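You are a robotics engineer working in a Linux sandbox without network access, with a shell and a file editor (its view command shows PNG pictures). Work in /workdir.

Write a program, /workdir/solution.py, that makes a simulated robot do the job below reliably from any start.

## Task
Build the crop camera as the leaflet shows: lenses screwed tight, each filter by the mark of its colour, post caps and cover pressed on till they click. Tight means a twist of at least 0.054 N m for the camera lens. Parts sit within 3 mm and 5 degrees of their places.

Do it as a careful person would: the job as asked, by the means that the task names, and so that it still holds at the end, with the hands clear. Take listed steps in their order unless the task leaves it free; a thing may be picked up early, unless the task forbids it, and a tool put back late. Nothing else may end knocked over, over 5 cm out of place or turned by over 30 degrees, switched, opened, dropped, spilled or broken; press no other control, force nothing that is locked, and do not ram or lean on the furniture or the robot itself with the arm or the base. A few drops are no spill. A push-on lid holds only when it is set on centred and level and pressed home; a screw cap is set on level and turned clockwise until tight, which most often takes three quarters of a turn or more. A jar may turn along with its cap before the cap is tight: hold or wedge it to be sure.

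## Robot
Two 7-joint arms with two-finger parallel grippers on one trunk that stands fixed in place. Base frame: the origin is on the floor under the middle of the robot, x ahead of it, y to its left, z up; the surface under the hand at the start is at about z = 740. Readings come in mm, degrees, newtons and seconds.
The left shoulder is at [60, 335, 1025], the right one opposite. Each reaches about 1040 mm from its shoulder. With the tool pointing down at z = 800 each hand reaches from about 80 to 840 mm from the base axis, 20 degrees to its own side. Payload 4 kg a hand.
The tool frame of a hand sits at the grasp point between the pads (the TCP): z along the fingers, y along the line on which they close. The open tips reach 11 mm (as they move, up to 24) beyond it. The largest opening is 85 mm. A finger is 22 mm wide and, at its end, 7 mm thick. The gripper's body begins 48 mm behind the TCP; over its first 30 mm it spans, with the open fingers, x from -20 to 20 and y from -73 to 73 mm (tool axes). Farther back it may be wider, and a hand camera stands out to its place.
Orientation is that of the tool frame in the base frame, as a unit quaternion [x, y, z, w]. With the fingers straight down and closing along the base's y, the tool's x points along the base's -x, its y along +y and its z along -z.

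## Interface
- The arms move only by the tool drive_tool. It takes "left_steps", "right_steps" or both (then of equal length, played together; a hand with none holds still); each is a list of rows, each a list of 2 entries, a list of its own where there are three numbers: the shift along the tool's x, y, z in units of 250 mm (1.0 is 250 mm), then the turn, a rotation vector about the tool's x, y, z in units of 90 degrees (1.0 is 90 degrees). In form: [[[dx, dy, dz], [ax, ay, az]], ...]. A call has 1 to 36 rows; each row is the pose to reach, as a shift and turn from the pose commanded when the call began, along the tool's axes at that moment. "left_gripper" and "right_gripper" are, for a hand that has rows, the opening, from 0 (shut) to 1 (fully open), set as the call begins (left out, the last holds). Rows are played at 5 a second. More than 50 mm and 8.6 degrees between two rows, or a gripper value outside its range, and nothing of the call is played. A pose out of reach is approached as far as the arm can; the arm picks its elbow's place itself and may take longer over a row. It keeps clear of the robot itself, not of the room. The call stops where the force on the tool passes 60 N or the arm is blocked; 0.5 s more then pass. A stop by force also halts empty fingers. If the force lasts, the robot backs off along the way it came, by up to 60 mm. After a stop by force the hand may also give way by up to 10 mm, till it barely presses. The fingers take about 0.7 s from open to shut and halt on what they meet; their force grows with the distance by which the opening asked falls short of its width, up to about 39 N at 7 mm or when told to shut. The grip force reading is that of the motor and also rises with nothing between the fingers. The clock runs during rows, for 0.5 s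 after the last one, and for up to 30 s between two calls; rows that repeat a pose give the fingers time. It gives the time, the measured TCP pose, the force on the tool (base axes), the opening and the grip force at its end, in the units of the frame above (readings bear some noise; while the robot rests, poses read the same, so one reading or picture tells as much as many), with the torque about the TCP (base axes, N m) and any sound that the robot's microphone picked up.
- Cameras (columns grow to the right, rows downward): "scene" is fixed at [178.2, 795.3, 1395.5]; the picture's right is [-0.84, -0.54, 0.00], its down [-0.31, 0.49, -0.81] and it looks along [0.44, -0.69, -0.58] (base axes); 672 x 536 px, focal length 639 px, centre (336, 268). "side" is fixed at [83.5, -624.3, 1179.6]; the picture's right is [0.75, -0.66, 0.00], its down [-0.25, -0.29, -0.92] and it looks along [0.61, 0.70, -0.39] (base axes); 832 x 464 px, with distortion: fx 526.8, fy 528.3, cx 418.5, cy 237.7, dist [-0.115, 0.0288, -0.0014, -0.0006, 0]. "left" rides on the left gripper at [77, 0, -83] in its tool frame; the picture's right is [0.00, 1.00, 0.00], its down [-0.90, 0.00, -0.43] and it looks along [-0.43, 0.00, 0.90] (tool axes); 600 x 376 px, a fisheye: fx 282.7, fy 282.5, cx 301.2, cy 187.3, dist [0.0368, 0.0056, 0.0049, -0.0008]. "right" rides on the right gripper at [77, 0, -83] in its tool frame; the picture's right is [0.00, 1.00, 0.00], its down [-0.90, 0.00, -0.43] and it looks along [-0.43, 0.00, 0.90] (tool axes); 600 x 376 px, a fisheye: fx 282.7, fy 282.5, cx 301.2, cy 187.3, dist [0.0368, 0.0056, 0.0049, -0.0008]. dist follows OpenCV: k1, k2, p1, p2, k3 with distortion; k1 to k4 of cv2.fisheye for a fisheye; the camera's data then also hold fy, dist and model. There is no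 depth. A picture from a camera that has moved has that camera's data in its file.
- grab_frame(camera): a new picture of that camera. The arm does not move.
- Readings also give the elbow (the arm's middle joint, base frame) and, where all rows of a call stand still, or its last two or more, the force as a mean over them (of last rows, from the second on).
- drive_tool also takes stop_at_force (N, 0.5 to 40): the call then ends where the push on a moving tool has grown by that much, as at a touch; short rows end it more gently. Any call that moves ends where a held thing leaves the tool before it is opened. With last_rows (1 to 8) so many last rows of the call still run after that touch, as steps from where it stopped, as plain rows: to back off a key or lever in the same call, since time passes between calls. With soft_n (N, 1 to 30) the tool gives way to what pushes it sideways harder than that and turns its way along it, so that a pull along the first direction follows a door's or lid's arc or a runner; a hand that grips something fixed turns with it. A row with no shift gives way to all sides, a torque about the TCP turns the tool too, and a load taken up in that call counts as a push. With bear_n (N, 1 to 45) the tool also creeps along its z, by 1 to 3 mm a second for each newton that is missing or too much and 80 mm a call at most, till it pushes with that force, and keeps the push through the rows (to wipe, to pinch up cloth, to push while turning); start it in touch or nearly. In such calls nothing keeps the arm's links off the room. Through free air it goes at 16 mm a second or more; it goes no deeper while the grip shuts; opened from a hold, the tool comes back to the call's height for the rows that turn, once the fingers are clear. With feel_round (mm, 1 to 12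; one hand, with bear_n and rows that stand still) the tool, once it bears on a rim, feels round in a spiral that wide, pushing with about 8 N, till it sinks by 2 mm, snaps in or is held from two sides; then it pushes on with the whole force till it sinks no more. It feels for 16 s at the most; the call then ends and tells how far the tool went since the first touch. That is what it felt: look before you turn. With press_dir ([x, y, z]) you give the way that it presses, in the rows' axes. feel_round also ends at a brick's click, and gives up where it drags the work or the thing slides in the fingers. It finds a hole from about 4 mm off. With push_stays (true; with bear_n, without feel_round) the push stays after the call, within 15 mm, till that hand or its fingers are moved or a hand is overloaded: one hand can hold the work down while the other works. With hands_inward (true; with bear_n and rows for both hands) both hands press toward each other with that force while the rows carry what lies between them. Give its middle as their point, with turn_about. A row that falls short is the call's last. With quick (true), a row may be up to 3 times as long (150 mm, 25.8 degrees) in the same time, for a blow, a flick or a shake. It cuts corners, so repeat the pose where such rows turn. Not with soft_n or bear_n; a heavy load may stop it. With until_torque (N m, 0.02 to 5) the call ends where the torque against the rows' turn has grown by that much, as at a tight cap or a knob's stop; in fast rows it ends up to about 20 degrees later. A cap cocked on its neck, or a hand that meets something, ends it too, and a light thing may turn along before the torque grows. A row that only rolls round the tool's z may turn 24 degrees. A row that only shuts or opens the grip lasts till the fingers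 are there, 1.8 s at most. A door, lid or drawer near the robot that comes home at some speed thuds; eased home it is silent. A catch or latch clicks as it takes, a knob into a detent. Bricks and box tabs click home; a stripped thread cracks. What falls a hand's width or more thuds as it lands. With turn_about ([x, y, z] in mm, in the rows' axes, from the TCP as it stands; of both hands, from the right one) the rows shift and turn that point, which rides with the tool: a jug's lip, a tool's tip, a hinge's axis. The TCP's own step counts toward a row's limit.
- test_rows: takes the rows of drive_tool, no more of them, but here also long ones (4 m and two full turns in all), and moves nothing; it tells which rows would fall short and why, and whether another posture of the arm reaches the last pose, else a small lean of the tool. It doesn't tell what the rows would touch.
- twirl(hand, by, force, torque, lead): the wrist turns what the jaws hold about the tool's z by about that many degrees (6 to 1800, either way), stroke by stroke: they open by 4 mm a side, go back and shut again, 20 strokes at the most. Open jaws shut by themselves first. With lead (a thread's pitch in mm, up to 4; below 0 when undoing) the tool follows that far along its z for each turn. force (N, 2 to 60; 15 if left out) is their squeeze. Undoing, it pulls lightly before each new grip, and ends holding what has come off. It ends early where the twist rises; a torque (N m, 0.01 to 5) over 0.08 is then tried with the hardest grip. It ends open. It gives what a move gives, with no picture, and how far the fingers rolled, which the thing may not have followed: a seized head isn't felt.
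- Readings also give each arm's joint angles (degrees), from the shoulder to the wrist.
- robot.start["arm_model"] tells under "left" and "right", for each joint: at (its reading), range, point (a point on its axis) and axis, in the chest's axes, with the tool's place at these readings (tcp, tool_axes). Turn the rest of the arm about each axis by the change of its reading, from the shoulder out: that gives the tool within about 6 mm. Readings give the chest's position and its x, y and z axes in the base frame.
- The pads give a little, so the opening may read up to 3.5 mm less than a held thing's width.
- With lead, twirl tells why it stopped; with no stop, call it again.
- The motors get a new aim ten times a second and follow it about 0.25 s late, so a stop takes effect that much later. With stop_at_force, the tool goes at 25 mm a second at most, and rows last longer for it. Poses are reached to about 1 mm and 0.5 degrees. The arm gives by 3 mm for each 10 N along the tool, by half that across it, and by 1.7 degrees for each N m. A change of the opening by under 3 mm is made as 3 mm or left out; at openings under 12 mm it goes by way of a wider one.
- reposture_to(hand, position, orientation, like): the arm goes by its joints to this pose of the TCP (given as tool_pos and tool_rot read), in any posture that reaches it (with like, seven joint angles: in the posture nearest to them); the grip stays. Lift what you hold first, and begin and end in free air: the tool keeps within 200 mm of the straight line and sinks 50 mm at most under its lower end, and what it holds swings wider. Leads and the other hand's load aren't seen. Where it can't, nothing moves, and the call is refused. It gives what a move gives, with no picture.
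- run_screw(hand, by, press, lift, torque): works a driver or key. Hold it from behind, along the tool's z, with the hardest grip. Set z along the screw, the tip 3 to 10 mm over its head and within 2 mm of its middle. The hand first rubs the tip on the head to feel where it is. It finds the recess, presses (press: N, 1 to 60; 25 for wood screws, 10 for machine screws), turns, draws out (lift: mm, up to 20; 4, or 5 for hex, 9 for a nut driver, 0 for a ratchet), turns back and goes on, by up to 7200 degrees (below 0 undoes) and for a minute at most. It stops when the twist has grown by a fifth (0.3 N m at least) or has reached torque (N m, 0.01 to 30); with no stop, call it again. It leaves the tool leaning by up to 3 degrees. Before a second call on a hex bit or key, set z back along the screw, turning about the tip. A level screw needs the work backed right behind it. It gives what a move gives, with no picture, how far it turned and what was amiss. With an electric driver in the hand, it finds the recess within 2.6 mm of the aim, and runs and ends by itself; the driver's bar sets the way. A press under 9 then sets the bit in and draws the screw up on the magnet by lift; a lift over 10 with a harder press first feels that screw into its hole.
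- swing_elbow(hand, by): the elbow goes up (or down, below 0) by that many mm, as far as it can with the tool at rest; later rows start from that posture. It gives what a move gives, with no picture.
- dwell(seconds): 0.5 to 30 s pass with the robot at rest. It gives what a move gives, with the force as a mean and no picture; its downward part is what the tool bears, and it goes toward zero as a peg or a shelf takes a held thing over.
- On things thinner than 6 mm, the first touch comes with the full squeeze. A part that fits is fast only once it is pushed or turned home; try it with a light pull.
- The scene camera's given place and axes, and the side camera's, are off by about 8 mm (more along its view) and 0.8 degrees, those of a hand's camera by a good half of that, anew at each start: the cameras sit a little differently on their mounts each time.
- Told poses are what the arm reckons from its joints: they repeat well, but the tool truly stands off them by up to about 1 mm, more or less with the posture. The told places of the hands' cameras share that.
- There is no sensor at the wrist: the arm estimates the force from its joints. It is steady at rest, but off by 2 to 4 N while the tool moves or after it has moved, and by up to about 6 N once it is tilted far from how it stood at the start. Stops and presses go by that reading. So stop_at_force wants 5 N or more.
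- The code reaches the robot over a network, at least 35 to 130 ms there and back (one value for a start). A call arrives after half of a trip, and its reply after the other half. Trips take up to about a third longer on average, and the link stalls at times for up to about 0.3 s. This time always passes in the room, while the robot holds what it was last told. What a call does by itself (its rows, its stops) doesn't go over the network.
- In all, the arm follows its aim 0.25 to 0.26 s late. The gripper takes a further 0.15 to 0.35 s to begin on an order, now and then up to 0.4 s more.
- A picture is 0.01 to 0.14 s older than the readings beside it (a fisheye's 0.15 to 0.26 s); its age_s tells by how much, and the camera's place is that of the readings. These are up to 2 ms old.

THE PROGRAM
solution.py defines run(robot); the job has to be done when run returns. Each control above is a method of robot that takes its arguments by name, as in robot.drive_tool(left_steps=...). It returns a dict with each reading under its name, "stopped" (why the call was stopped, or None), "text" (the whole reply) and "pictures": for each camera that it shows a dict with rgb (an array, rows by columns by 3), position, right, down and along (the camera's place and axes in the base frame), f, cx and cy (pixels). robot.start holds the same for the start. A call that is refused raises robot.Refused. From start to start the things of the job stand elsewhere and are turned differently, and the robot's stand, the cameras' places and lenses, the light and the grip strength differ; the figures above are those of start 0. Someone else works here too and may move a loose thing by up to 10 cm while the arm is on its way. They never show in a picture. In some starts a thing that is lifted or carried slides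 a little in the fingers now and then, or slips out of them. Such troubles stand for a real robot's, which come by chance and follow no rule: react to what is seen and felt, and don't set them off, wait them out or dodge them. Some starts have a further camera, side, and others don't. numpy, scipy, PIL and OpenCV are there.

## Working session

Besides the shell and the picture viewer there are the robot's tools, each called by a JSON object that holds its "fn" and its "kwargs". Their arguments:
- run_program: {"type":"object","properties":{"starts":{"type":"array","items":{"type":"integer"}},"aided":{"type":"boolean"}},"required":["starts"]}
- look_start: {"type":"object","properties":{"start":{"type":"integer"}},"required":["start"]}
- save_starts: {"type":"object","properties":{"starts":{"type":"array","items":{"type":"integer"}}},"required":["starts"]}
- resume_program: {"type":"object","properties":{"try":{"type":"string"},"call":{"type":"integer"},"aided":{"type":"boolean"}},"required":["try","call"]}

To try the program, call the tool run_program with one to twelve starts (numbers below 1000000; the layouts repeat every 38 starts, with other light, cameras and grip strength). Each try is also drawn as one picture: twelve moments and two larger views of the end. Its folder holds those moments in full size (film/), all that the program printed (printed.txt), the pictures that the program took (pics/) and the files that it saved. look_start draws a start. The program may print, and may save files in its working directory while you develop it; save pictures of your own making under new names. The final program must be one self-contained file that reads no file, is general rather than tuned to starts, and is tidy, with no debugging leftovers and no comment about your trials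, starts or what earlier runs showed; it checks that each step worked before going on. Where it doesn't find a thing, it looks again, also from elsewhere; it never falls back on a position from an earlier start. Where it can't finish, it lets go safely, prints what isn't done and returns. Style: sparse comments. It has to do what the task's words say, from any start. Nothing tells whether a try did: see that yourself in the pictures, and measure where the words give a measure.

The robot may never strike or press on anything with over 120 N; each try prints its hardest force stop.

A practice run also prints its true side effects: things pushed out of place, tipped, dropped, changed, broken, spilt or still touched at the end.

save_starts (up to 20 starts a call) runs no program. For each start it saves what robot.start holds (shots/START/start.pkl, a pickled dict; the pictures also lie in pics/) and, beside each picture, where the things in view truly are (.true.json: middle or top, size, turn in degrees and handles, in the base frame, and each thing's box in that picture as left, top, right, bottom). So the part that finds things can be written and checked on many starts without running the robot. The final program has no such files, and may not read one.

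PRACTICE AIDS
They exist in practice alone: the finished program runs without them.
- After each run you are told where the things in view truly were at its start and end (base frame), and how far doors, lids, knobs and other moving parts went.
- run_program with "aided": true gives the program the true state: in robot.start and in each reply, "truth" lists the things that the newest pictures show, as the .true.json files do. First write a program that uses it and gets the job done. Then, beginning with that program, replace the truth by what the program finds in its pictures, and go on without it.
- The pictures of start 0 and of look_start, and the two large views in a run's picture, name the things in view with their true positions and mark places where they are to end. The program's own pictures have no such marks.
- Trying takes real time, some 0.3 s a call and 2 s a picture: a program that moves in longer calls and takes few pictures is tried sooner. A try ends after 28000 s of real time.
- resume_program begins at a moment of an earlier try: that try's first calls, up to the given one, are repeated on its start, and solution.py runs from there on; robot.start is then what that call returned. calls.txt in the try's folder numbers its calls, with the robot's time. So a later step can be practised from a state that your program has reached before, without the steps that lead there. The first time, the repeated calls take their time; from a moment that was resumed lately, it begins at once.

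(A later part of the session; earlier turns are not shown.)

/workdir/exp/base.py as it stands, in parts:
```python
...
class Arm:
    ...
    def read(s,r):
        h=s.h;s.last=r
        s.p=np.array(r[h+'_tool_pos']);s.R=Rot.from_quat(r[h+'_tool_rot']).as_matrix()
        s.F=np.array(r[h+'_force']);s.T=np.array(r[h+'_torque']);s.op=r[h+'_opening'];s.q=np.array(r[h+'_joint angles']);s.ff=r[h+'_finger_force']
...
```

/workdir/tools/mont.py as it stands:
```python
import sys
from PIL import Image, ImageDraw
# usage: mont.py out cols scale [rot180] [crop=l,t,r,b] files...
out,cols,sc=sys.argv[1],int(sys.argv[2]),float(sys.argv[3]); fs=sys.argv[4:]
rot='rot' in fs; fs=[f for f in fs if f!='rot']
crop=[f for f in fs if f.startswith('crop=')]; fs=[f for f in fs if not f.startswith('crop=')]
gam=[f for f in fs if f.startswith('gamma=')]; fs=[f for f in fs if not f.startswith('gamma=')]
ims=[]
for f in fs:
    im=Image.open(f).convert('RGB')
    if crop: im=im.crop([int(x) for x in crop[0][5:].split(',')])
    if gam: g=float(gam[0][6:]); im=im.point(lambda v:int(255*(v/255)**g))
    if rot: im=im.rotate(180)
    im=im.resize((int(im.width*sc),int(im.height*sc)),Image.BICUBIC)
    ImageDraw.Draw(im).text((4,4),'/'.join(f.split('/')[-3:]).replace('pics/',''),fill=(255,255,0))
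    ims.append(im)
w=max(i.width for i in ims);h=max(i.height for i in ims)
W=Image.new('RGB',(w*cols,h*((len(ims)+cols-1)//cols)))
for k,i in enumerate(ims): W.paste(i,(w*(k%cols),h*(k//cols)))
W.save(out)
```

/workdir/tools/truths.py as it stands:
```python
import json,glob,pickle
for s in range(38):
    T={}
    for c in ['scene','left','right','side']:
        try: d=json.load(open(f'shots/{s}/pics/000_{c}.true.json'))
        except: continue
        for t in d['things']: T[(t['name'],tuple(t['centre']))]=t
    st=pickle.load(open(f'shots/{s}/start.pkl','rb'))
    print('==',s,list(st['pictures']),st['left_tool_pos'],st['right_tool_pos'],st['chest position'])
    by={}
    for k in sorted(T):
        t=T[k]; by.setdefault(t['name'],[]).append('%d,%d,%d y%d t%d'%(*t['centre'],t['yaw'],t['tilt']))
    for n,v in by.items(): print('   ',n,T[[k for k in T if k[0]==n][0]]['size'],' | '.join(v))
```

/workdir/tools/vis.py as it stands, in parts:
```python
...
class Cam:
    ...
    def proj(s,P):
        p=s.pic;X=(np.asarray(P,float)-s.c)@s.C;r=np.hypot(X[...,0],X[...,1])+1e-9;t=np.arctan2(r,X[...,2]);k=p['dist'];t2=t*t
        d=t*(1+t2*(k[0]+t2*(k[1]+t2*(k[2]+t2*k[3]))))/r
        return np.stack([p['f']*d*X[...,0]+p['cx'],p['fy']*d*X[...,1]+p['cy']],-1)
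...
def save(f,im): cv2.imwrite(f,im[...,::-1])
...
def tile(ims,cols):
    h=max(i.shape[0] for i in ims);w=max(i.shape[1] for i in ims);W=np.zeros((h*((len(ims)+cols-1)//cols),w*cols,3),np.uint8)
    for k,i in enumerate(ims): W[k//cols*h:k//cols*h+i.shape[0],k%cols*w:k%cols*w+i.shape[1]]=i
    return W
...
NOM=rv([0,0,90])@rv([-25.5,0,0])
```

```bash
cd /workdir; python3 tools/truths.py | sed 's/four-sensor //; s/camera //; s/band //' | awk '{$1=$1};1' | sed -E 's/\[[0-9. ,]+\] ([0-9])/\1/' | cut -c1-140 | head -150
```

```text
== 0 ['scene', 'right', 'left', 'side'] [425.9, 173.6, 1062.9] [494.5, -225.8, 1059.1] [-0.0, 0.0, 1024.9]
filter 383,-147,746 y-127 t0 | 413,-228,746 y-161 t0 | 468,-50,746 y-84 t0 | 513,54,746 y7 t0
back 610,150,767 y-90 t0
cover 836,-173,762 y107 t0
lens 534,-74,749 y-120 t90 | 610,-148,754 y-90 t0 | 616,3,751 y-66 t103 | 659,-113,749 y-122 t90
board 489,300,745 y-79 t0
lens mount 703,432,751 y-140 t5
post cap 468,145,747 y137 t0 | 536,161,747 y108 t0
== 1 ['scene', 'right', 'left', 'side'] [455.8, 63.6, 1094.5] [530.5, -335.0, 988.4] [0.1, -0.1, 1025.0]
filter 456,-357,746 y86 t0 | 538,-95,746 y142 t0 | 551,-241,746 y-155 t0 | 562,-366,746 y-99 t0
back 660,-50,767 y-90 t0
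cover 788,-213,762 y-84 t0
lens 608,-248,749 y150 t90 | 716,-199,749 y91 t90 | 719,-387,749 y-27 t90 | 786,-413,749 y65 t90
board 566,236,752 y39 t5
lens mount 787,60,745 y-107 t0
post cap 431,-91,747 y-55 t0 | 574,-181,747 y-103 t0
== 2 ['scene', 'right', 'left', 'side'] [445.7, 114.3, 1066.7] [474.9, -409.5, 1004.8] [0.1, -0.1, 1024.7]
filter 397,-328,746 y171 t0 | 491,-232,746 y-49 t0 | 506,-292,746 y19 t0 | 532,-170,746 y112 t0
back 610,0,767 y-90 t0
cover 747,-329,762 y-71 t0
lens 528,-338,749 y-39 t90 | 578,-221,749 y106 t90 | 651,-411,749 y132 t90 | 671,-169,749 y-175 t90
board 343,200,745 y80 t0
lens mount 617,264,757 y-84 t0
post cap 375,-52,747 y83 t0 | 528,-41,747 y-143 t0
== 3 ['scene', 'right', 'left', 'side'] [522.3, 151.6, 1028.1] [504.5, -333.4, 1011.1] [0.0, -0.1, 1024.8]
filter 600,-138,746 y99 t0 | 613,-212,746 y150 t0 | 631,-317,746 y84 t0 | 632,-399,746 y-80 t0
back 710,50,767 y-90 t0
cover 782,-237,762 y-96 t0
lens 607,13,749 y169 t90 | 697,-339,749 y35 t90 | 710,-247,754 y-90 t0 | 710,-202,754 y-90 t0
board 593,277,754 y-4 t5
lens mount 813,282,751 y-131 t29
post cap 570,83,747 y-8 t0 | 577,135,747 y-92 t0
== 4 ['scene', 'right', 'left', 'side'] [449.7, 96.0, 1062.0] [441.1, -316.8, 1063.7] [0.1, 0.0, 1024.8]
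filter 491,-211,746 y-87 t0 | 499,-162,746 y-77 t0 | 512,-319,746 y-63 t0 | 674,-521,746 y-130 t0
back 660,-50,767 y-90 t0
cover 900,-358,762 y-3 t0
lens 626,-380,749 y145 t90 | 627,-339,749 y-9 t90 | 693,-285,749 y-159 t90 | 755,-507,749 y157 t90
board 777,133,745 y81 t0
lens mount 491,132,745 y129 t0
post cap 539,-95,747 y-117 t0 | 561,-137,747 y-71 t0
== 5 ['scene', 'right', 'left', 'side'] [432.9, 154.5, 1077.7] [507.0, -195.9, 1032.6] [-0.1, 0.0, 1024.8]
filter 417,-214,746 y-77 t0 | 474,-109,746 y162 t0 | 584,19,746 y146 t0 | 601,-237,746 y-105 t0
back 660,100,767 y-90 t0
cover 881,-154,762 y56 t0
lens 491,-11,749 y103 t90 | 544,-38,749 y101 t90 | 660,-198,754 y-90 t0 | 734,-222,749 y177 t90
board 418,247,745 y89 t0
lens mount 695,321,757 y135 t6
post cap 480,38,747 y-170 t0 | 521,147,747 y144 t0
== 6 ['scene', 'right', 'left', 'side'] [531.7, 246.3, 986.4] [497.7, -218.4, 1017.9] [-0.1, 0.0, 1024.9]
filter 428,-237,746 y-49 t0 | 428,-178,746 y129 t0 | 486,11,746 y136 t0 | 584,-32,746 y-77 t0
back 660,100,767 y-90 t0
cover 783,-129,762 y-111 t0
lens 613,-287,749 y103 t90 | 625,-169,749 y-115 t90 | 660,-153,754 y-90 t0 | 660,-108,754 y-90 t0
board 773,282,745 y-83 t0
lens mount 398,331,745 y-30 t0
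post cap 530,-6,747 y-83 t0 | 579,88,747 y145 t0
== 7 ['scene', 'right', 'left', 'side'] [442.2, 124.9, 1038.0] [468.5, -276.3, 1052.5] [-0.1, -0.2, 1024.8]
filter 440,-136,746 y-108 t0 | 521,-2,746 y121 t0 | 549,-129,746 y-114 t0 | 590,-53,746 y-164 t0
back 710,100,767 y-90 t0
cover 783,-139,762 y-82 t0
lens 630,-114,749 y-179 t90 | 705,-338,749 y-124 t90 | 710,-198,754 y-90 t0 | 710,-153,754 y-90 t0
board 621,280,753 y-167 t10
lens mount 779,405,753 y-76 t5
post cap 645,195,747 y162 t0 | 705,-47,747 y117 t0
== 8 ['scene', 'right', 'left', 'side'] [526.7, 134.2, 1031.3] [484.3, -247.0, 1014.0] [0.1, 0.0, 1024.7]
filter 481,-116,746 y-71 t0 | 519,-183,746 y144 t0 | 571,-210,746 y-65 t0 | 578,-102,746 y170 t0
back 660,100,767 y-90 t0
cover 804,-80,762 y113 t0
leaflet 861,278,873 y-92 t0
lens 558,-12,749 y98 t90 | 660,-197,754 y-90 t0 | 707,-146,749 y10 t90 | 812,-274,749 y145 t90
board 438,42,745 y-81 t0
lens mount 644,327,756 y116 t5
post cap 501,-31,747 y63 t0 | 578,179,747 y-132 t0
== 9 ['scene', 'right', 'left', 'side'] [375.9, 14.8, 1025.5] [502.3, -432.4, 1001.1] [0.1, 0.1, 1024.7]
filter 323,-195,746 y-2 t0 | 391,-306,746 y-163 t0 | 418,-216,746 y172 t0 | 483,-183,746 y-112 t0
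back 610,0,767 y-90 t0
cover 770,-317,762 y131 t0
lens 551,-158,749 y-67 t90 | 574,-212,749 y134 t90 | 610,-298,754 y-90 t0 | 618,-432,749 y-72 t90
board 446,24,745 y-102 t0
lens mount 452,292,747 y154 t1
post cap 378,-103,747 y82 t0 | 546,-92,747 y-146 t0
== 10 ['scene', 'right', 'left', 'side'] [530.0, 119.5, 1014.7] [450.3, -304.9, 1036.0] [0.0, 0.1, 1024.7]
filter 390,-291,746 y-38 t0 | 453,-171,746 y41 t0 | 559,-300,746 y-111 t0 | 570,-192,746 y71 t0
back 660,0,767 y-90 t0
cover 803,-211,762 y-83 t0
lens 579,-357,749 y110 t90 | 628,-217,749 y-139 t90 | 660,-253,754 y-90 t0 | 719,-394,749 y88 t90
board 565,189,754 y151 t10
lens mount 772,186,747 y-57 t2
post cap 566,-67,747 y62 t0 | 584,61,747 y-131 t0
== 11 ['scene', 'right', 'left', 'side'] [452.2, 83.0, 1038.5] [435.5, -419.1, 1073.6] [0.2, 0.0, 1024.7]
filter 468,-271,746 y155 t0 | 494,-338,746 y-133 t0 | 549,-231,746 y-168 t0 | 601,-192,746 y-54 t0
back 710,-50,767 y-90 t0
cover 840,-409,762 y-92 t0
lens 684,-443,749 y21 t90 | 710,-348,754 y-90 t0 | 710,-303,754 y-90 t0 | 740,-259,751 y-4 t105
board 612,242,749 y180 t2
lens mount 789,244,752 y-53 t5
post cap 629,-95,747 y89 t0 | 677,-203,747 y-152 t0
== 12 ['scene', 'right', 'left', 'side'] [500.8, 209.8, 1033.5] [475.7, -263.5, 1070.7] [-0.1, 0.2, 1024.8]
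filter 466,-62,746 y38 t0 | 487,-230,746 y-139 t0 | 559,-318,746 y-85 t0 | 571,3,746 y69 t0
back 710,100,767 y-90 t0
cover 865,-134,762 y-104 t0
lens 634,-99,749 y32 t90 | 651,-263,749 y17 t90 | 710,-198,754 y-90 t0 | 710,-153,754 y-90 t0
board 579,300,753 y-153 t5
lens mount 720,445,757 y98 t5
post cap 636,22,747 y154 t0 | 642,135,747 y36 t0
== 13 ['scene', 'right', 'left', 'side'] [515.2, 172.7, 1000.7] [435.9, -146.5, 1075.8] [0.1, 0.0, 1024.7]
filter 437,36,746 y121 t0 | 520,-210,746 y-80 t0 | 527,-122,746 y-7 t0 | 600,-298,746 y131 t0
back 610,150,767 y-90 t0
cover 807,-165,762 y78 t0
leaflet 861,317,873 y-80 t0
lens 576,-219,749 y-106 t90 | 606,-18,749 y106 t90 | 610,-103,754 y-90 t0 | 713,-201,749 y64 t90
board 412,273,745 y91 t0
lens mount 601,385,754 y9 t11
post cap 476,192,747 y79 t0 | 535,117,747 y-144 t0
== 14 ['scene', 'right', 'left', 'side'] [453.7, 73.4, 1031.7] [558.9, -317.3, 989.4] [0.3, 0.0, 1024.8]
filter 441,-120,746 y-18 t0 | 503,-231,746 y-51 t0 | 590,-124,746 y-73 t0 | 628,-208,746 y-107 t0
back 710,50,767 y-90 t0
cover 836,-324,762 y86 t0
lens 577,-307,749 y12 t90 | 675,-219,749 y-89 t90 | 710,-202,754 y-90 t0 | 742,-165,749 y4 t90
board 503,178,745 y164 t0
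lens mount 792,242,754 y-31 t9
post cap 591,76,747 y54 t0 | 630,105,747 y97 t0
== 15 ['scene', 'right', 'left', 'side'] [502.2, 206.9, 1051.2] [496.1, -221.2, 1035.1] [-0.0, 0.1, 1024.8]
filter 403,-110,746 y147 t0 | 493,-177,746 y-175 t0 | 571,-41,746 y-149 t0 | 593,-212,746 y92 t0
back 660,50,767 y-90 t0
cover 833,-254,762 y116 t0
lens 613,-319,749 y-143 t90 | 660,-248,754 y-90 t0 | 660,-203,754 y-90 t0 | 660,-158,754 y-90 t0
board 559,366,749 y163 t2
lens mount 774,384,745 y-86 t0
post cap 459,115,747 y-99 t0 | 583,174,747 y24 t0
== 16 ['scene', 'right', 'left', 'side'] [544.4, 292.9, 1013.9] [427.7, -168.4, 1074.8] [-0.0, -0.2, 1024.7]
filter 430,-74,746 y-108 t0 | 450,38,746 y34 t0 | 473,-205,746 y52 t0 | 488,-148,746 y89 t0
back 610,150,767 y-90 t0
cover 721,-80,762 y-77 t0
leaflet 895,306,873 y-91 t0
lens 557,-100,749 y151 t90 | 602,-1,749 y-135 t90 | 610,-193,754 y-90 t0 | 610,-103,754 y-90 t0
board 552,489,756 y72 t4
lens mount 719,188,745 y-103 t0
post cap 434,145,747 y-124 t0 | 469,106,747 y-135 t0
== 17 ['scene', 'right', 'left', 'side'] [535.8, 90.5, 992.6] [532.8, -490.7, 986.6] [-0.0, 0.0, 1024.9]
filter 371,-164,746 y41 t0 | 427,-358,746 y49 t0 | 442,-93,746 y-174 t0 | 506,-293,746 y-30 t0
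back 610,-50,767 y-90 t0
cover 698,-238,762 y-87 t0
leaflet 896,-18,873 y-92 t0
lens 475,-358,749 y-2 t90 | 555,-280,749 y38 t90 | 578,-408,749 y-60 t90 | 610,-303,754 y-90 t0
board 362,110,745 y151 t0
lens mount 685,212,749 y-52 t3
post cap 539,-103,747 y-53 t0 | 548,91,747 y146 t0
== 18 ['scene', 'right', 'left', 'side'] [517.2, 166.8, 993.6] [494.7, -225.4, 1032.0] [-0.0, -0.2, 1024.8]
filter 498,-84,746 y-165 t0 | 507,-197,746 y52 t0 | 516,-136,746 y-75 t0 | 576,-360,746 y-12 t0
```

```bash
cd /workdir; python3 tools/mont.py v/a.png 2 1.0 shots/3/pics/000_left.png shots/3/pics/000_right.png shots/11/pics/000_left.png shots/11/pics/000_right.png shots/17/pics/000_left.png shots/17/pics/000_right.png; cat shots/3/pics/000_left.json; head -c 1500 shots/3/pics/000_left.true.json; python3 -c "
import pickle
s=pickle.load(open('shots/3/start.pkl','rb'))
print(s.keys()); print(s['arm_model']); print({k:v for k,v in s['pictures']['left'].items() if k!='rgb'})"
```

```text
{"position": [445.4, 151.1, 1110.8], "right": [-0.0009, 1.0, 0.0024], "down": [0.9024, -0.0003, 0.4308], "along": [0.4308, 0.0025, -0.9024], "f": 282.7, "cx": 301.2, "cy": 187.3, "fy": 282.5, "dist": [0.0368, 0.0056, 0.0049, -0.0008], "model": "fisheye", "age_s": 0.202}{"time_s": 0.0, "things": [{"name": "four-sensor board", "centre": [593.0, 277.0, 754.0], "size": [188.0, 44.0, 11.0], "yaw": -4.0, "tilt": 5, "foot_top_z": [740.0, 768.0], "box": [364, 105, 415, 232]}, {"name": "lens mount", "centre": [813.0, 282.0, 751.0], "size": [188.0, 26.0, 10.0], "yaw": -131.0, "tilt": 29, "foot_top_z": [740.0, 761.0], "box": [332, 254, 407, 310]}, {"name": "band filter", "centre": [631.0, -317.0, 746.0], "size": [25.0, 25.0, 12.0], "yaw": 84.0, "tilt": 0, "foot_top_z": [740.0, 752.0], "box": [51, 185, 65, 200]}, {"name":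 "band filter", "centre": [600.0, -138.0, 746.0], "size": [25.0, 25.0, 12.0], "yaw": 99.0, "tilt": 0, "foot_top_z": [740.0, 752.0], "box": [117, 168, 133, 185]}, {"name": "band filter", "centre": [632.0, -399.0, 746.0], "size": [25.0, 25.0, 12.0], "yaw": -80.0, "tilt": 0, "foot_top_z": [740.0, 752.0], "box": [27, 186, 39, 199]}, {"name": "band filter", "centre": [613.0, -212.0, 746.0], "size": [25.0, 25.0, 12.0], "yaw": 150.0, "tilt": 0, "foot_top_z": [740.0, 752.0], "box": [87, 177, 101, 192]}, {"name": "camera lens", "centre": [607.0, 13.0, 749.0], "size": [18.0, 18.0, 23.0], "yaw": 169.0, "tilt": 90, "foot_top_z": [740.0, 758.0], "box": [204, 173, 216, 191]}, {"name": "camera lens", "centre": [710.0, -202.0, 754.0], "size": [18.0, 18.0, 23.0], "yaw": -90.0, "tilt": 0, "foot_top_z": [743.0, 766.0], "box": [103, 228, 117, 242]}, {"name": "camera lens", "centre": [710.0, -247.0, 754.0], "size": [18.0, 18.0, 23.0], "yaw": -90.0, "tilt":dict_keys(['stopped', 'text', 'time', 'left_tool_pos', 'left_tool_rot', 'left_force', 'left_torque', 'left_opening', 'left_finger_force', 'left_joint angles', 'left_elbow', 'right_tool_pos', 'right_tool_rot', 'right_force', 'right_torque', 'right_opening', 'right_finger_force', 'right_joint angles', 'right_elbow', 'chest position', 'chest axes', 'pictures', 'arm_model'])
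{'left': {'at': [-2.56, 32.17, -41.69, 74.23, 21.1, 81.2, 142.18], 'range': [[-175.0, 175.0], [-126.0, 126.0], [-175.0, 175.0], [2.0, 145.0], [-175.0, 175.0], [-117.0, 117.0], [-175.0, 175.0]], 'point': [[60.0, 330.0, -128.4], [59.8, 335.4, 0.0], [171.4, 346.7, 178.1], [279.9, 346.8, 358.4], [439.3, 215.7, 328.9], [521.9, 151.4, 312.8], [522.0, 151.4, 145.3]], 'axis': [[0.0, 0.0, -1.0], [-0.0448, 0.999, 0.0], [0.5318, 0.0238, 0.8465], [0.529, 0.7712, -0.3541], [0.7809, -0.6057, -0.1525], [0.6131, 0.79, 0.0019], [0.0015, 0.0012, -1.0]], 'slides': [False, False, False, False, False, False, False], 'tcp': [522.3, 151.6, 3.3], 'tool_axes': [[-1.0, -0.0001, -0.0015], [-0.0001, 1.0, 0.0012], [0.0015, 0.0012, -1.0]]}, 'right': {'at': [-40.57, 36.45, -69.5, 86.47, 34.31, 80.94, 149.4], 'range': [[-175.0, 175.0], [-126.0, 126.0], [-175.0, 175.0], [2.0, 145.0], [-175.0, 175.0], [-117.0, 117.0], [-175.0, 175.0]], 'point': [[60.0, -330.0, -128.4], [56.5, -334.1, 0.0], [147.3, -420.2, 169.2], [240.0, -496.7, 342.0], [414.9, -387.0, 312.6], [504.8, -333.5, 295.8], [504.6, -333.4, 128.4]], 'axis': [[0.0, 0.0, 1.0], [0.6504, 0.7596, 0.0], [-0.4513, 0.3864, -0.8044], [-0.3444, 0.7561, 0.5565], [-0.8495, -0.5034, 0.1581], [-0.5098, 0.8603, 0.0], [0.0006, 0.0004, 1.0]], 'slides': [False, False, False, False, False, False, False], 'tcp': [504.5, -333.5, -13.7], 'tool_axes': [[-1.0, -0.0008, 0.0006], [-0.0008, 1.0, -0.0004], [-0.0006, -0.0004, -1.0]]}}
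{'position': array([ 445.4,  151.1, 1110.8]), 'right': array([-9.0e-04,  1.0e+00,  2.4e-03]), 'down': array([ 9.024e-01, -3.000e-04,  4.308e-01]), 'along': array([ 0.4308,  0.0025, -0.9024]), 'f': 282.7, 'cx': 301.2, 'cy': 187.3, 'fy': 282.5, 'dist': array([ 0.0368,  0.0056,  0.0049, -0.0008]), 'model': 'fisheye', 'age_s': 0.202}
```

View /workdir/v/a.png

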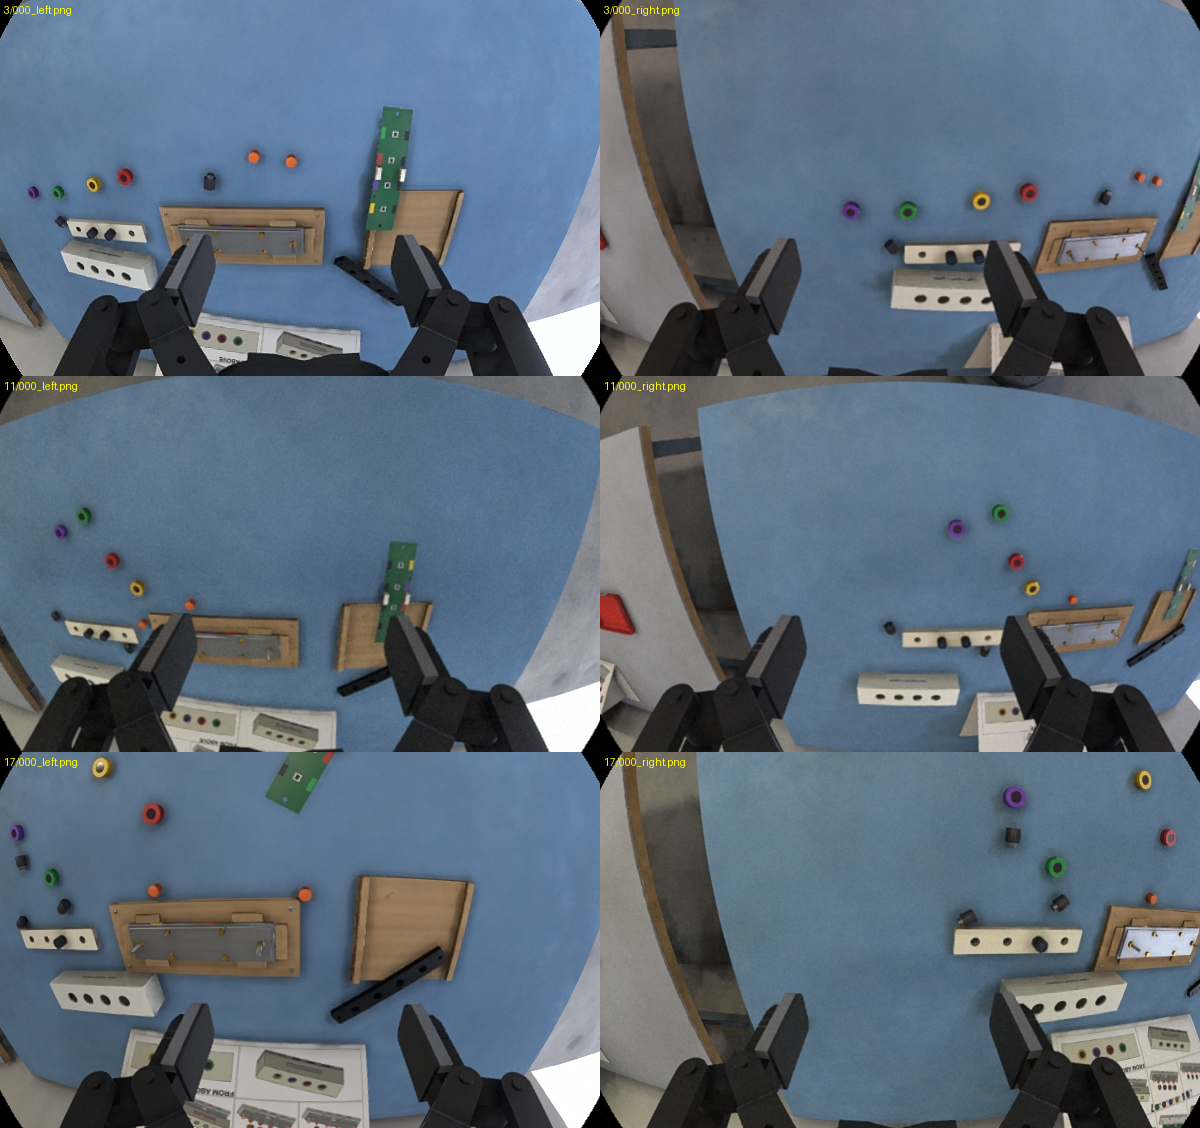

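```bash
cd /workdir; grep -E "small|grip" runs/004_start0/log.txt | cut -c1-120 | head -30; for r in 007 008 009 010; do echo == $r; grep -E "twirl|q7" runs/${r}_start0/log.txt | cut -c1-330 | head -8; done; ls runs/004_start0 runs/012_start0; head -5 runs/012_start0/calls.txt | cut -c1-200
```

```text
34.8 l grip p [499.8 300.6 900.2] err [-0.2  0.6  0.2] [0.   0.   0.16] F [-0.7 -1.5 -1.1] T [ 0.42  0.02 -0.11] op 85.1
37.1 l grip p [499.8 300.5 900.2] err [-0.2  0.5  0.2] [0.   0.   0.16] F [-0.7 -1.5 -1.2] T [ 0.41  0.02 -0.1 ] op 60.5
39.5 l grip p [499.8 300.5 900.2] err [-0.2  0.5  0.2] [0.   0.   0.16] F [-0.7 -1.5 -1.1] T [ 0.42  0.02 -0.11] op 44.4
41.8 l grip p [499.8 300.5 900.2] err [-0.2  0.5  0.2] [0.   0.   0.16] F [-0.6 -1.6 -1.2] T [ 0.42  0.03 -0.11] op 26.5
44.1 l grip p [499.8 300.5 900.2] err [-0.2  0.5  0.2] [0.   0.   0.16] F [-0.6 -1.5 -1.1] T [ 0.41  0.03 -0.11] op 18.4
46.5 l grip p [499.8 300.5 900.2] err [-0.2  0.5  0.2] [0.   0.   0.16] F [-0.6 -1.4 -1.2] T [ 0.4   0.02 -0.11] op 0.0 
49.8 l small p [499.8 300.5 900.2] err [-0.5  0.2 -0.1] [0.   0.   0.16] F [-0.6 -1.5 -1.2] T [ 0.41  0.02 -0.12] op 85.
50.6 l small p [499.8 300.5 900.2] err [-0.8 -0.1 -0.4] [0.   0.   0.16] F [-0.7 -1.5 -1.2] T [ 0.42  0.02 -0.11] op 85.
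51.5 l small p [500.6 301.4 900.3] err [-0.3  0.5 -0.6] [0.   0.   0.16] F [-1.1 -1.5 -0.8] T [ 0.25 -0.22 -0.09] op 85.
52.3 l small p [500.6 301.3 901.4] err [-0.6  0.1  0.2] [0.   0.   0.16] F [-0.8 -1.8 -1. ] T [ 0.29 -0.04 -0.26] op 85.
53.1 l small p [502.5 302.3 902.8] err [0.3 0.1 0.6] [0.   0.   0.16] F [-0.6 -2.3 -2. ] T [ 0.24 -0.05 -0.04] op 85.1 0
53.9 l small p [502.7 303.8 903.5] err [-0.5  0.6  0.3] [0.   0.   0.16] F [-0.4 -1.2 -2. ] T [ 0.18  0.2  -0.04] op 85.
54.7 l small p [502.7 303.8 903.5] err [-0.2  0.9  0.6] [0.   0.   0.16] F [-0.4 -1.2 -2.1] T [ 0.16  0.2  -0.05] op 85.
55.5 l small p [501.8 303.  902.3] err [-0.8  0.4 -0.3] [0.   0.   0.16] F [-0.8 -1.6 -2.2] T [ 0.21  0.05 -0.02] op 85.
56.3 l small p [501.9 303.1 902.4] err [-0.4  0.8  0.1] [0.   0.   0.16] F [-0.8 -1.6 -2.3] T [ 0.22  0.03 -0.01] op 85.
57.1 l small p [501.6 301.8 902.5] err [-0.4 -0.2  0.5] [0.   0.   0.16] F [-0.6 -2.1 -1.3] T [ 0.31  0.03 -0.08] op 85.
57.9 l small p [500.4 301.2 901.3] err [-0.6  0.2  0.3] [0.   0.   0.16] F [ 0.2 -0.7 -0.5] T [0.28 0.01 0.02] op 85.1 0
58.8 l small p [499.7 300.6 900.3] err [-0.3  0.6  0.3] [0.   0.   0.16] F [-0.5 -0.9 -1.4] T [ 0.26 -0.12  0.05] op 85.
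59.6 l small p [496.7 297.5 897.5] err [-0.3  0.5  0.5] [0.   0.   0.16] F [-0.5 -0.8 -0.9] T [ 0.18  0.04 -0.03] op 85.
60.4 l smallrot p [496.6 297.5 897.6] err [-0.4  0.5  0.6] [ 0.    0.   -0.04] F [-0.4 -0.6 -1. ] T [ 0.16  0.04 -0.02] 
61.2 l smallrot p [496.6 297.5 897.5] err [-0.4  0.5  0.5] [0.   0.   0.25] F [-0.5 -1.1 -1.5] T [ 0.27  0.05 -0.05] op 
62.0 l smallrot p [496.6 297.5 897.6] err [-0.4  0.5  0.6] [0.   0.   0.05] F [-0.6 -1.2 -1.5] T [ 0.27  0.05 -0.05] op 
62.8 l smallrot p [496.6 297.5 897.5] err [-0.4  0.5  0.5] [ 0.    0.   -0.15] F [-0.3 -1.2 -1.4] T [ 0.29  0.07 -0.06] 
63.6 l smallrot p [496.6 297.5 897.6] err [-0.4  0.5  0.6] [0.   0.   0.05] F [-0.4 -1.2 -1.4] T [ 0.28  0.07 -0.04] op 
64.4 l smallrot p [496.6 297.5 897.6] err [-0.4  0.5  0.6] [0.   0.   0.25] F [-0.4 -1.2 -1.5] T [ 0.28  0.06 -0.05] op 
65.2 l smallrot p [496.6 297.5 897.5] err [-0.4  0.5  0.5] [0.   0.   0.45] F [-0.4 -1.1 -1.5] T [ 0.26  0.06 -0.05] op 
66.1 l smallrot p [496.6 297.6 897.6] err [-0.4  0.6  0.6] [0.   0.   0.08] F [-0.6 -1.1 -1.8] T [ 0.24 -0.04 -0.03] op 
139.0 r grip p [ 500.2 -350.6  901. ] err [ 0.2 -0.6  1. ] [-0.23 -0.11 -0.23] F [ 0.7 -0.4 -1. ] T [0.11 0.18 0.24] op 
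141.4 r grip p [ 500.2 -350.6  901.1] err [ 0.2 -0.6  1.1] [-0.23 -0.11 -0.23] F [ 0.8 -0.4 -1. ] T [0.11 0.2  0.25] op 
143.7 r grip p [ 500.2 -350.6  901.1] err [ 0.2 -0.6  1.1] [-0.23 -0.11 -0.23] F [ 0.7 -0.4 -1. ] T [0.12 0.2  0.24] op 
== 007
#5 r twirl p 610.0,93.2,811.8 e -0.3,0.0,-1.2 F 0.3,-0.1,0.4 T -0.13,0.08,0.23 op 26.5 0.0  ['fingers rolled: 180.0', 'strokes: 2']
  q7 -123.3 yaw [90.   -0.16 -0.  ] 186.1 None
#7 r twirl p 609.4,93.1,811.2 e -0.6,-0.1,-0.6 F 0.1,-0.7,0.4 T -0.01,0.11,0.23 op 26.5 0.0  ['fingers rolled: 180.0', 'strokes: 2']
  q7 -122.9 yaw [90.16 -0.24  0.08] 205.1 None
#9 r twirl p 609.8,93.7,810.7 e 0.4,0.6,-0.5 F 0.6,0.7,0.6 T -0.09,0.07,0.13 op 26.5 0.1  ['fingers rolled: 180.0', 'strokes: 2']
  q7 -122.7 yaw [90.16 -0.24 -0.08] 223.8 None
#11 r twirl p 608.9,93.6,810.3 e -0.9,-0.1,-0.4 F 0.1,-0.7,-0.4 T 0.04,0.03,0.12 op 26.5 0.0  ['fingers rolled: 180.0', 'strokes: 2']
  q7 -122.6 yaw [90.16 -0.24 -0.4 ] 242.5 None
== 008
#8 r twirl p 609.8,92.9,810.5 e 0.0,0.1,-0.1 F 0.8,1.4,1.0 T -0.35,0.22,0.19 op 26.5 0.0  ['fingers rolled: 40.0', 'strokes: 1']
  q7 58.0 186.0
#10 r twirl p 609.9,92.9,810.4 e 0.1,0.0,-0.1 F -0.8,0.8,0.0 T -0.28,-0.25,0.29 op 26.5 0.1  ['fingers rolled: 40.0', 'strokes: 1']
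  q7 21.5 191.9
#12 r twirl p 609.8,93.0,810.4 e -0.1,0.1,0.0 F 1.3,0.9,1.0 T 0.21,0.03,0.16 op 26.5 0.0  ['fingers rolled: 40.0', 'strokes: 1']
  q7 -15.9 197.9
#14 r twirl p 609.9,92.8,810.3 e 0.1,-0.2,-0.1 F 0.3,-1.5,0.7 T 0.18,0.00,0.32 op 26.5 0.1  ['fingers rolled: 40.0', 'strokes: 1']
  q7 -53.5 204.1
== 009
#62 r twirl p 609.6,93.1,809.0 e 0.0,0.1,-0.6 F 0.3,-1.3,-1.3 T 0.01,0.07,0.24 op 26.5 0.0  ['fingers rolled: 30.0', 'strokes: 1']
  q7 -86.4 252.2
#64 r twirl p 609.9,93.1,809.0 e 0.3,0.0,0.0 F -0.4,-0.4,-0.1 T 0.01,-0.02,0.25 op 26.5 0.1  ['fingers rolled: 30.0', 'strokes: 1']
  q7 -113.3 258.1
#66 r twirl p 609.6,93.1,808.9 e -0.3,0.0,-0.1 F 1.4,-1.3,0.0 T 0.09,0.20,0.30 op 26.5 0.1  ['fingers rolled: 30.0', 'strokes: 1']
  q7 -140.3 263.8
#68 r twirl p 609.9,92.7,809.1 e 0.3,-0.4,0.2 F 1.2,0.2,-0.4 T -0.08,0.16,0.28 op 26.5 0.0  ['fingers rolled: 30.0', 'strokes: 1']
  q7 -124.9 275.7
== 010
#30 r twirl p 609.6,92.8,808.5 e -0.7,-0.4,0.3 F 0.6,0.9,-1.1 T -0.22,0.07,0.27 op 26.5 0.1 STOP ['fingers rolled: 42.0', 'strokes: 2', 'stopped: the twist at the wrist rose to the torque asked for']
  q7 89.2 245.8
#32 r twirl p 609.8,92.7,808.4 e 0.2,-0.1,-0.1 F -0.6,0.4,-0.2 T -0.18,0.08,0.33 op 26.5 0.1 STOP ['fingers rolled: 2.0', 'strokes: 2', 'stopped: the twist at the wrist rose to the torque asked for']
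  q7 85.9 257.8
#34 r twirl p 610.0,92.3,808.5 e 0.2,-0.4,0.1 F 0.2,0.2,0.0 T -0.33,0.03,0.12 op 27.1 0.2 STOP ['fingers rolled: 2.0', 'strokes: 2', 'stopped: the twist at the wrist rose to the torque asked for']
  q7 81.2 269.4
#36 r twirl p 609.4,93.2,808.6 e -0.6,0.9,0.1 F -0.5,0.8,-0.4 T -0.36,0.00,0.21 op 26.5 0.1 STOP ['fingers rolled: 3.0', 'strokes: 2', 'stopped: the twist at the wrist rose to the torque asked for']
  q7 73.7 280.9
runs/004_start0:
calls.txt
film
film.png
log.txt
pics
printed.txt
shots.pkl
solution.py

runs/012_start0:
calls.txt
film
film.png
log.txt
pics
printed.txt
shots.pkl
solution.py
1 2.5 s drive_tool
2 4.1 s drive_tool
3 6.7 s drive_tool
4 7.5 s drive_tool
5 9.2 s drive_tool
```

```bash
cd /workdir; cut -c1-170 runs/011_start0/log.txt | head -60
```

```text
#1 r  p 610.3,93.2,810.1 e 0.0,0.0,0.0 F -0.4,0.0,-0.6 T -0.05,0.02,0.12 op 24.4 0.1  
#2 r  p 609.5,93.0,849.5 e -0.8,-0.2,-0.5 F 1.0,0.1,0.5 T 0.00,0.08,0.23 op 24.4 0.1  
g [-5.74  0.   19.89]
#3 r  p 538.2,-65.7,837.9 e -0.7,-0.1,0.6 F 0.0,0.0,-0.4 T -0.13,-0.08,0.23 op 32.4 0.1  
#4 r  p 538.1,-65.7,766.8 e -0.8,-0.1,-0.5 F 1.4,-1.6,0.5 T 0.07,0.18,0.34 op 32.4 0.0  
   look 0 pre [([534.0, -74.0, 749.0], -120.0, 90, [740.0, 758.0])]
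#6 r  p 538.1,-65.7,767.0 e -0.8,-0.1,-0.3 F 1.4,-1.7,0.7 T 0.10,0.19,0.34 op 17.9 39.1  
#7 r  p 537.7,-66.0,856.7 e -1.2,-0.4,-0.6 F 1.3,-0.8,-1.2 T 0.05,0.16,0.07 op 17.9 38.8  
   look 1 lifted [([533.0, -74.0, 839.0], 21.0, 90, [830.0, 848.0])]
#9 r  p 553.2,123.6,864.6 e -0.2,0.3,-0.6 F 2.1,-1.7,0.4 T -0.10,0.32,0.20 op 17.9 39.5  
[ 51.4  42.4   6.2  88.   18.4  22.8 -38.2]
#10 r  p 593.5,122.9,834.3 e 0.1,-0.4,-0.9 F 1.0,-1.0,1.9 T -0.18,0.19,0.60 op 17.9 38.2  
[ 88.1  81.1  55.9 110.6 -20.7 -47.4 -53.3]
#11 r  p 593.5,124.5,805.9 e 0.1,1.2,0.7 F 2.4,-2.2,1.7 T -0.41,0.45,0.66 op 17.9 38.9  
   look 2 over [([610.0, 132.0, 797.0], -155.0, 0, [785.0, 808.0])]
#13 r  p 593.6,122.5,805.2 e 0.2,0.2,-0.0 F 1.0,-1.1,0.6 T -0.38,0.25,0.43 op 17.9 38.9  
   look 3 over [([610.0, 130.0, 796.0], -155.0, 0, [784.0, 807.0])]
#15 r lower p 593.4,122.4,794.5 e -0.0,0.1,5.3 F 2.4,-2.5,2.5 T -0.06,0.43,0.86 op 17.9 39.1 STOP ['stopped in row 21 (right hand): force']
   look 4 down [([610.0, 130.0, 785.0], -155.0, 0, [774.0, 797.0])]
#17 r  p 593.4,122.4,794.5 e 0.0,0.0,0.0 F 2.7,-1.8,1.7 T -0.06,0.42,0.83 op 24.4 0.0  
   look 5 rel [([610.0, 130.0, 785.0], -155.0, 0, [774.0, 797.0])]
#19 r  p 592.9,122.2,834.6 e -0.5,-0.2,0.1 F 2.1,-2.7,1.0 T -0.11,0.13,0.58 op 24.4 0.1  
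   look 6 up [([610.0, 130.0, 785.0], -155.0, 0, [774.0, 797.0])]
#21 r  p 500.1,50.7,881.5 e 0.1,0.7,1.5 F 1.2,-0.7,-0.1 T 0.00,0.14,0.30 op 24.4 0.1  
#22 r  p 467.8,-49.1,829.9 e -0.2,0.9,-0.1 F 0.9,-1.1,0.4 T 0.06,0.19,0.28 op 42.3 0.1  
#23 r  p 467.6,-50.2,766.4 e -0.4,-0.2,0.9 F 0.4,-0.8,0.8 T -0.07,0.00,0.06 op 42.3 0.0  
   look 7 pre [([468.0, -50.0, 746.0], -84.0, 0, [740.0, 752.0])]
#25 r  p 467.5,-50.2,766.3 e -0.5,-0.2,0.8 F 0.4,-0.8,0.7 T -0.06,-0.01,0.08 op 24.8 38.8  
#26 r  p 467.5,-49.0,840.9 e -0.5,1.0,0.9 F 1.0,0.0,-0.7 T -0.05,0.03,0.20 op 24.8 38.9  
#27 r  p 610.2,93.0,839.6 e 0.2,0.0,-0.4 F -0.7,0.1,-0.7 T -0.21,-0.14,0.16 op 24.8 38.8  
#28 r  p 610.1,92.6,827.6 e 0.1,-0.4,-0.4 F 0.5,0.4,-0.4 T -0.14,0.08,0.28 op 24.8 39.1  
   look 8 over [([610.0, 93.0, 807.0], -84.0, 0, [801.0, 813.0])]
#30 r  p 610.1,92.7,827.8 e 0.1,-0.3,-0.2 F 0.5,0.4,-0.4 T -0.14,0.08,0.27 op 24.8 39.0  
#31 r lower p 610.2,92.4,822.3 e 0.2,-0.6,18.3 F 1.0,0.2,1.2 T -0.07,0.16,0.32 op 24.8 38.8 STOP ['stopped in row 14 (right hand): force']
   look 9 down [([610.0, 93.0, 802.0], -84.0, 0, [796.0, 808.0])]
#33 r press p 610.2,92.7,822.2 e 0.0,0.3,2.4 F 1.1,-0.2,2.8 T -0.10,0.21,0.33 op 24.8 39.0  
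#34 r press p 610.3,92.6,822.0 e 0.1,0.2,4.7 F -0.1,-1.3,6.7 T -0.15,0.27,0.33 op 24.8 38.6  
#35 r press p 610.1,93.0,814.6 e -0.1,0.6,-0.2 F 2.3,0.3,1.7 T -0.05,0.32,0.16 op 24.8 38.7  
#36 r press p 610.4,93.2,814.2 e 0.2,0.8,1.9 F 0.9,-1.1,4.4 T 0.07,0.25,0.17 op 24.8 38.9  
#37 r press p 610.5,93.2,814.2 e 0.3,0.8,4.4 F 0.0,-1.9,7.0 T 0.06,0.27,0.17 op 24.8 38.8  
#38 r press p 610.6,93.3,813.9 e 0.4,0.9,6.6 F -1.4,-3.1,10.9 T 0.06,0.34,0.17 op 24.8 38.8  
#39 r press p 610.6,93.2,813.9 e 0.4,0.8,9.1 F -0.1,-2.2,12.5 T 0.07,0.35,0.18 op 24.8 39.5  
   look 10 pressed [([611.0, 94.0, 794.0], -84.0, 0, [788.0, 800.0])]
#41 r  p 610.5,93.4,814.0 e -0.1,0.2,0.1 F 1.9,-1.3,2.4 T 0.01,0.14,0.10 op 24.8 38.8  
#42 r pull p 610.4,93.3,816.5 e -0.2,0.1,-0.4 F 0.8,0.3,-0.1 T -0.18,0.08,0.03 op 24.8 38.2  
   look 11 pulled [([610.0, 94.0, 796.0], -83.0, 0, [790.0, 802.0])]
#44 r  p 610.6,93.5,813.7 e 0.0,0.3,2.8 F -1.4,-1.1,3.4 T -0.16,0.06,0.01 op 24.8 39.5  
#45 r  p 610.6,93.5,813.7 e 0.0,0.3,2.8 F -0.2,0.1,-0.6 T -0.17,0.02,0.01 op 34.0 0.1  
#46 r  p 610.1,93.7,860.5 e -0.5,0.5,-0.4 F 0.7,-1.3,-0.3 T 0.09,0.22,0.12 op 33.6 0.0  
   look 12 placed [([611.0, 94.0, 794.0], -83.0, 0, [788.0, 800.0])]
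```

```bash
cd /workdir; cat > tools/g1.py <<'E'
import sys;sys.path.insert(0,'tools')
from vis import *
S=pickle.load(open('runs/004_start0/shots.pkl','rb'))
V=[s for s in S if s['tag']=='fing' and s['hand']=='left']
ims=[]
def boxes(w):
    s=w/2; th=np.arcsin((s-5.5)/57.5); tip=10.7+57.5*np.cos(th)-44
    B=[np.array([[x,y,z] for x in(-11,11) for y in (s,s+7) for z in (tip-38,tip)]),
       np.array([[x,y,z] for x in(-13.5,13.5) for y,z in ((s+2,tip-50),(s+2,tip-38),(s+7,tip-10),(s+14,tip-14),(s+32,tip-58),(s+24,tip-68))]),
       np.array([[x,y,z] for x in(-19.5,19.5) for y,z in ((s+1.5,tip-43),(s+14,tip-40),(s+14,tip-50),(20,-88),(7,-88))]),
       np.array([[x,y,z] for x in(-13.5,13.5) for y,z in ((s+18,tip-60),(s+32,tip-56),(30+s*.9,-85),(30,-100))]),
       ]
    return B+[b*[1,-1,1] for b in B]
for s in V:
    cam=Cam(s['pic'],np.array([-0.75,0.25,2.65,0,-0.05,-0.15]),(np.array([77,0,-83.]),NOM))
    im=((cam.img/255.)**0.5*255).astype(np.uint8);im=cv2.resize(im,None,fx=1.5,fy=1.5)
    for b in boxes(s['op'])[:4]:
        P=np.vstack([a+(c-a)*t for a in b for c in b for t in(0,.25,.5)])
        cv2.polylines(im,[cv2.convexHull((cam.proj(P)*1.5).astype(np.int32))],True,(255,255,0),1)
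    ims.append(im[230:,100:800])
save('v/a.png',tile(ims,2))
E
python3 tools/g1.py
```

```text
(no output)
```

View /workdir/v/a.png

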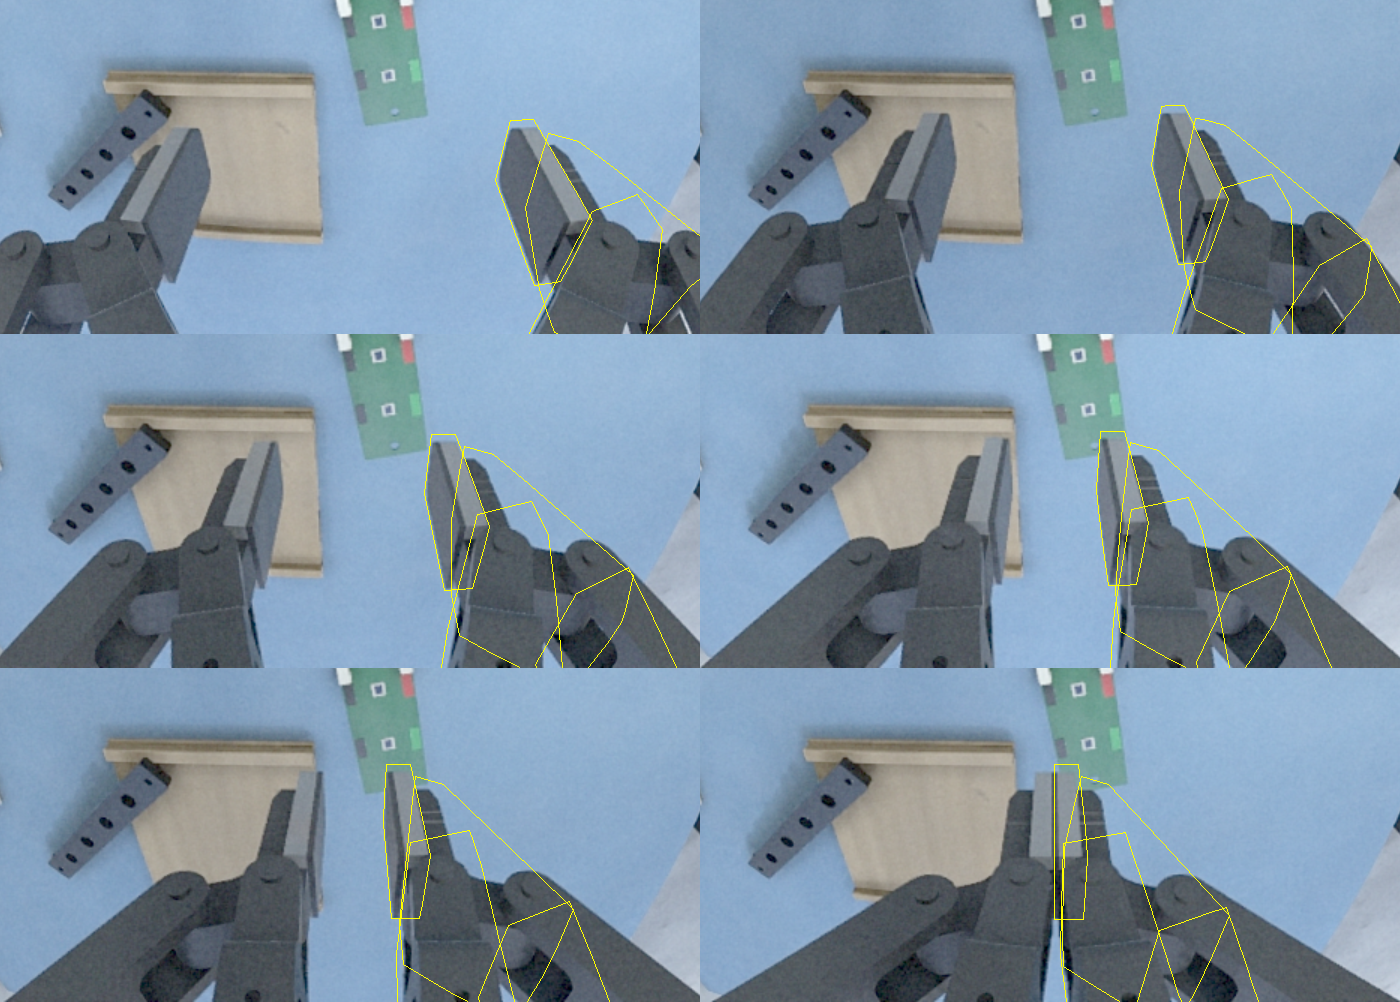

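```bash
cd /workdir; python3 - <<'E'
import re
s=open('tools/g1.py').read()
a=s.index("    B=[");b=s.index("    return B+")
s=s[:a]+'''    H=[(11,((s,tip),(s+7,tip),(s+7,tip-39),(s,tip-39))),
       (8,((s+7,tip-7),(s+12,tip-8),(s+17,tip-42),(s+2,tip-42))),
       (19.5,((s+1,tip-44),(s+8,tip-39),(s+14,tip-44),(20,-88),(5,-88))),
       (13.5,((s+5,tip-43),(s+25,tip-45),(s+31,tip-49),(56+s*.42,-75-s*.4),(50,-105),(10,-100))),
       (38,((0,-72),(30,-72),(38,-90),(0,-90)))]
    B=[np.array([[x,y,z] for x in(-h,h) for y,z in yz]) for h,yz in H]
'''+s[b:]
s=s.replace("[:4]","[:5]").replace("im[230:,100:800]","im[230:,250:900]")
open('tools/g1.py','w').write(s)
E
python3 tools/g1.py
```

```text
(no output)
```

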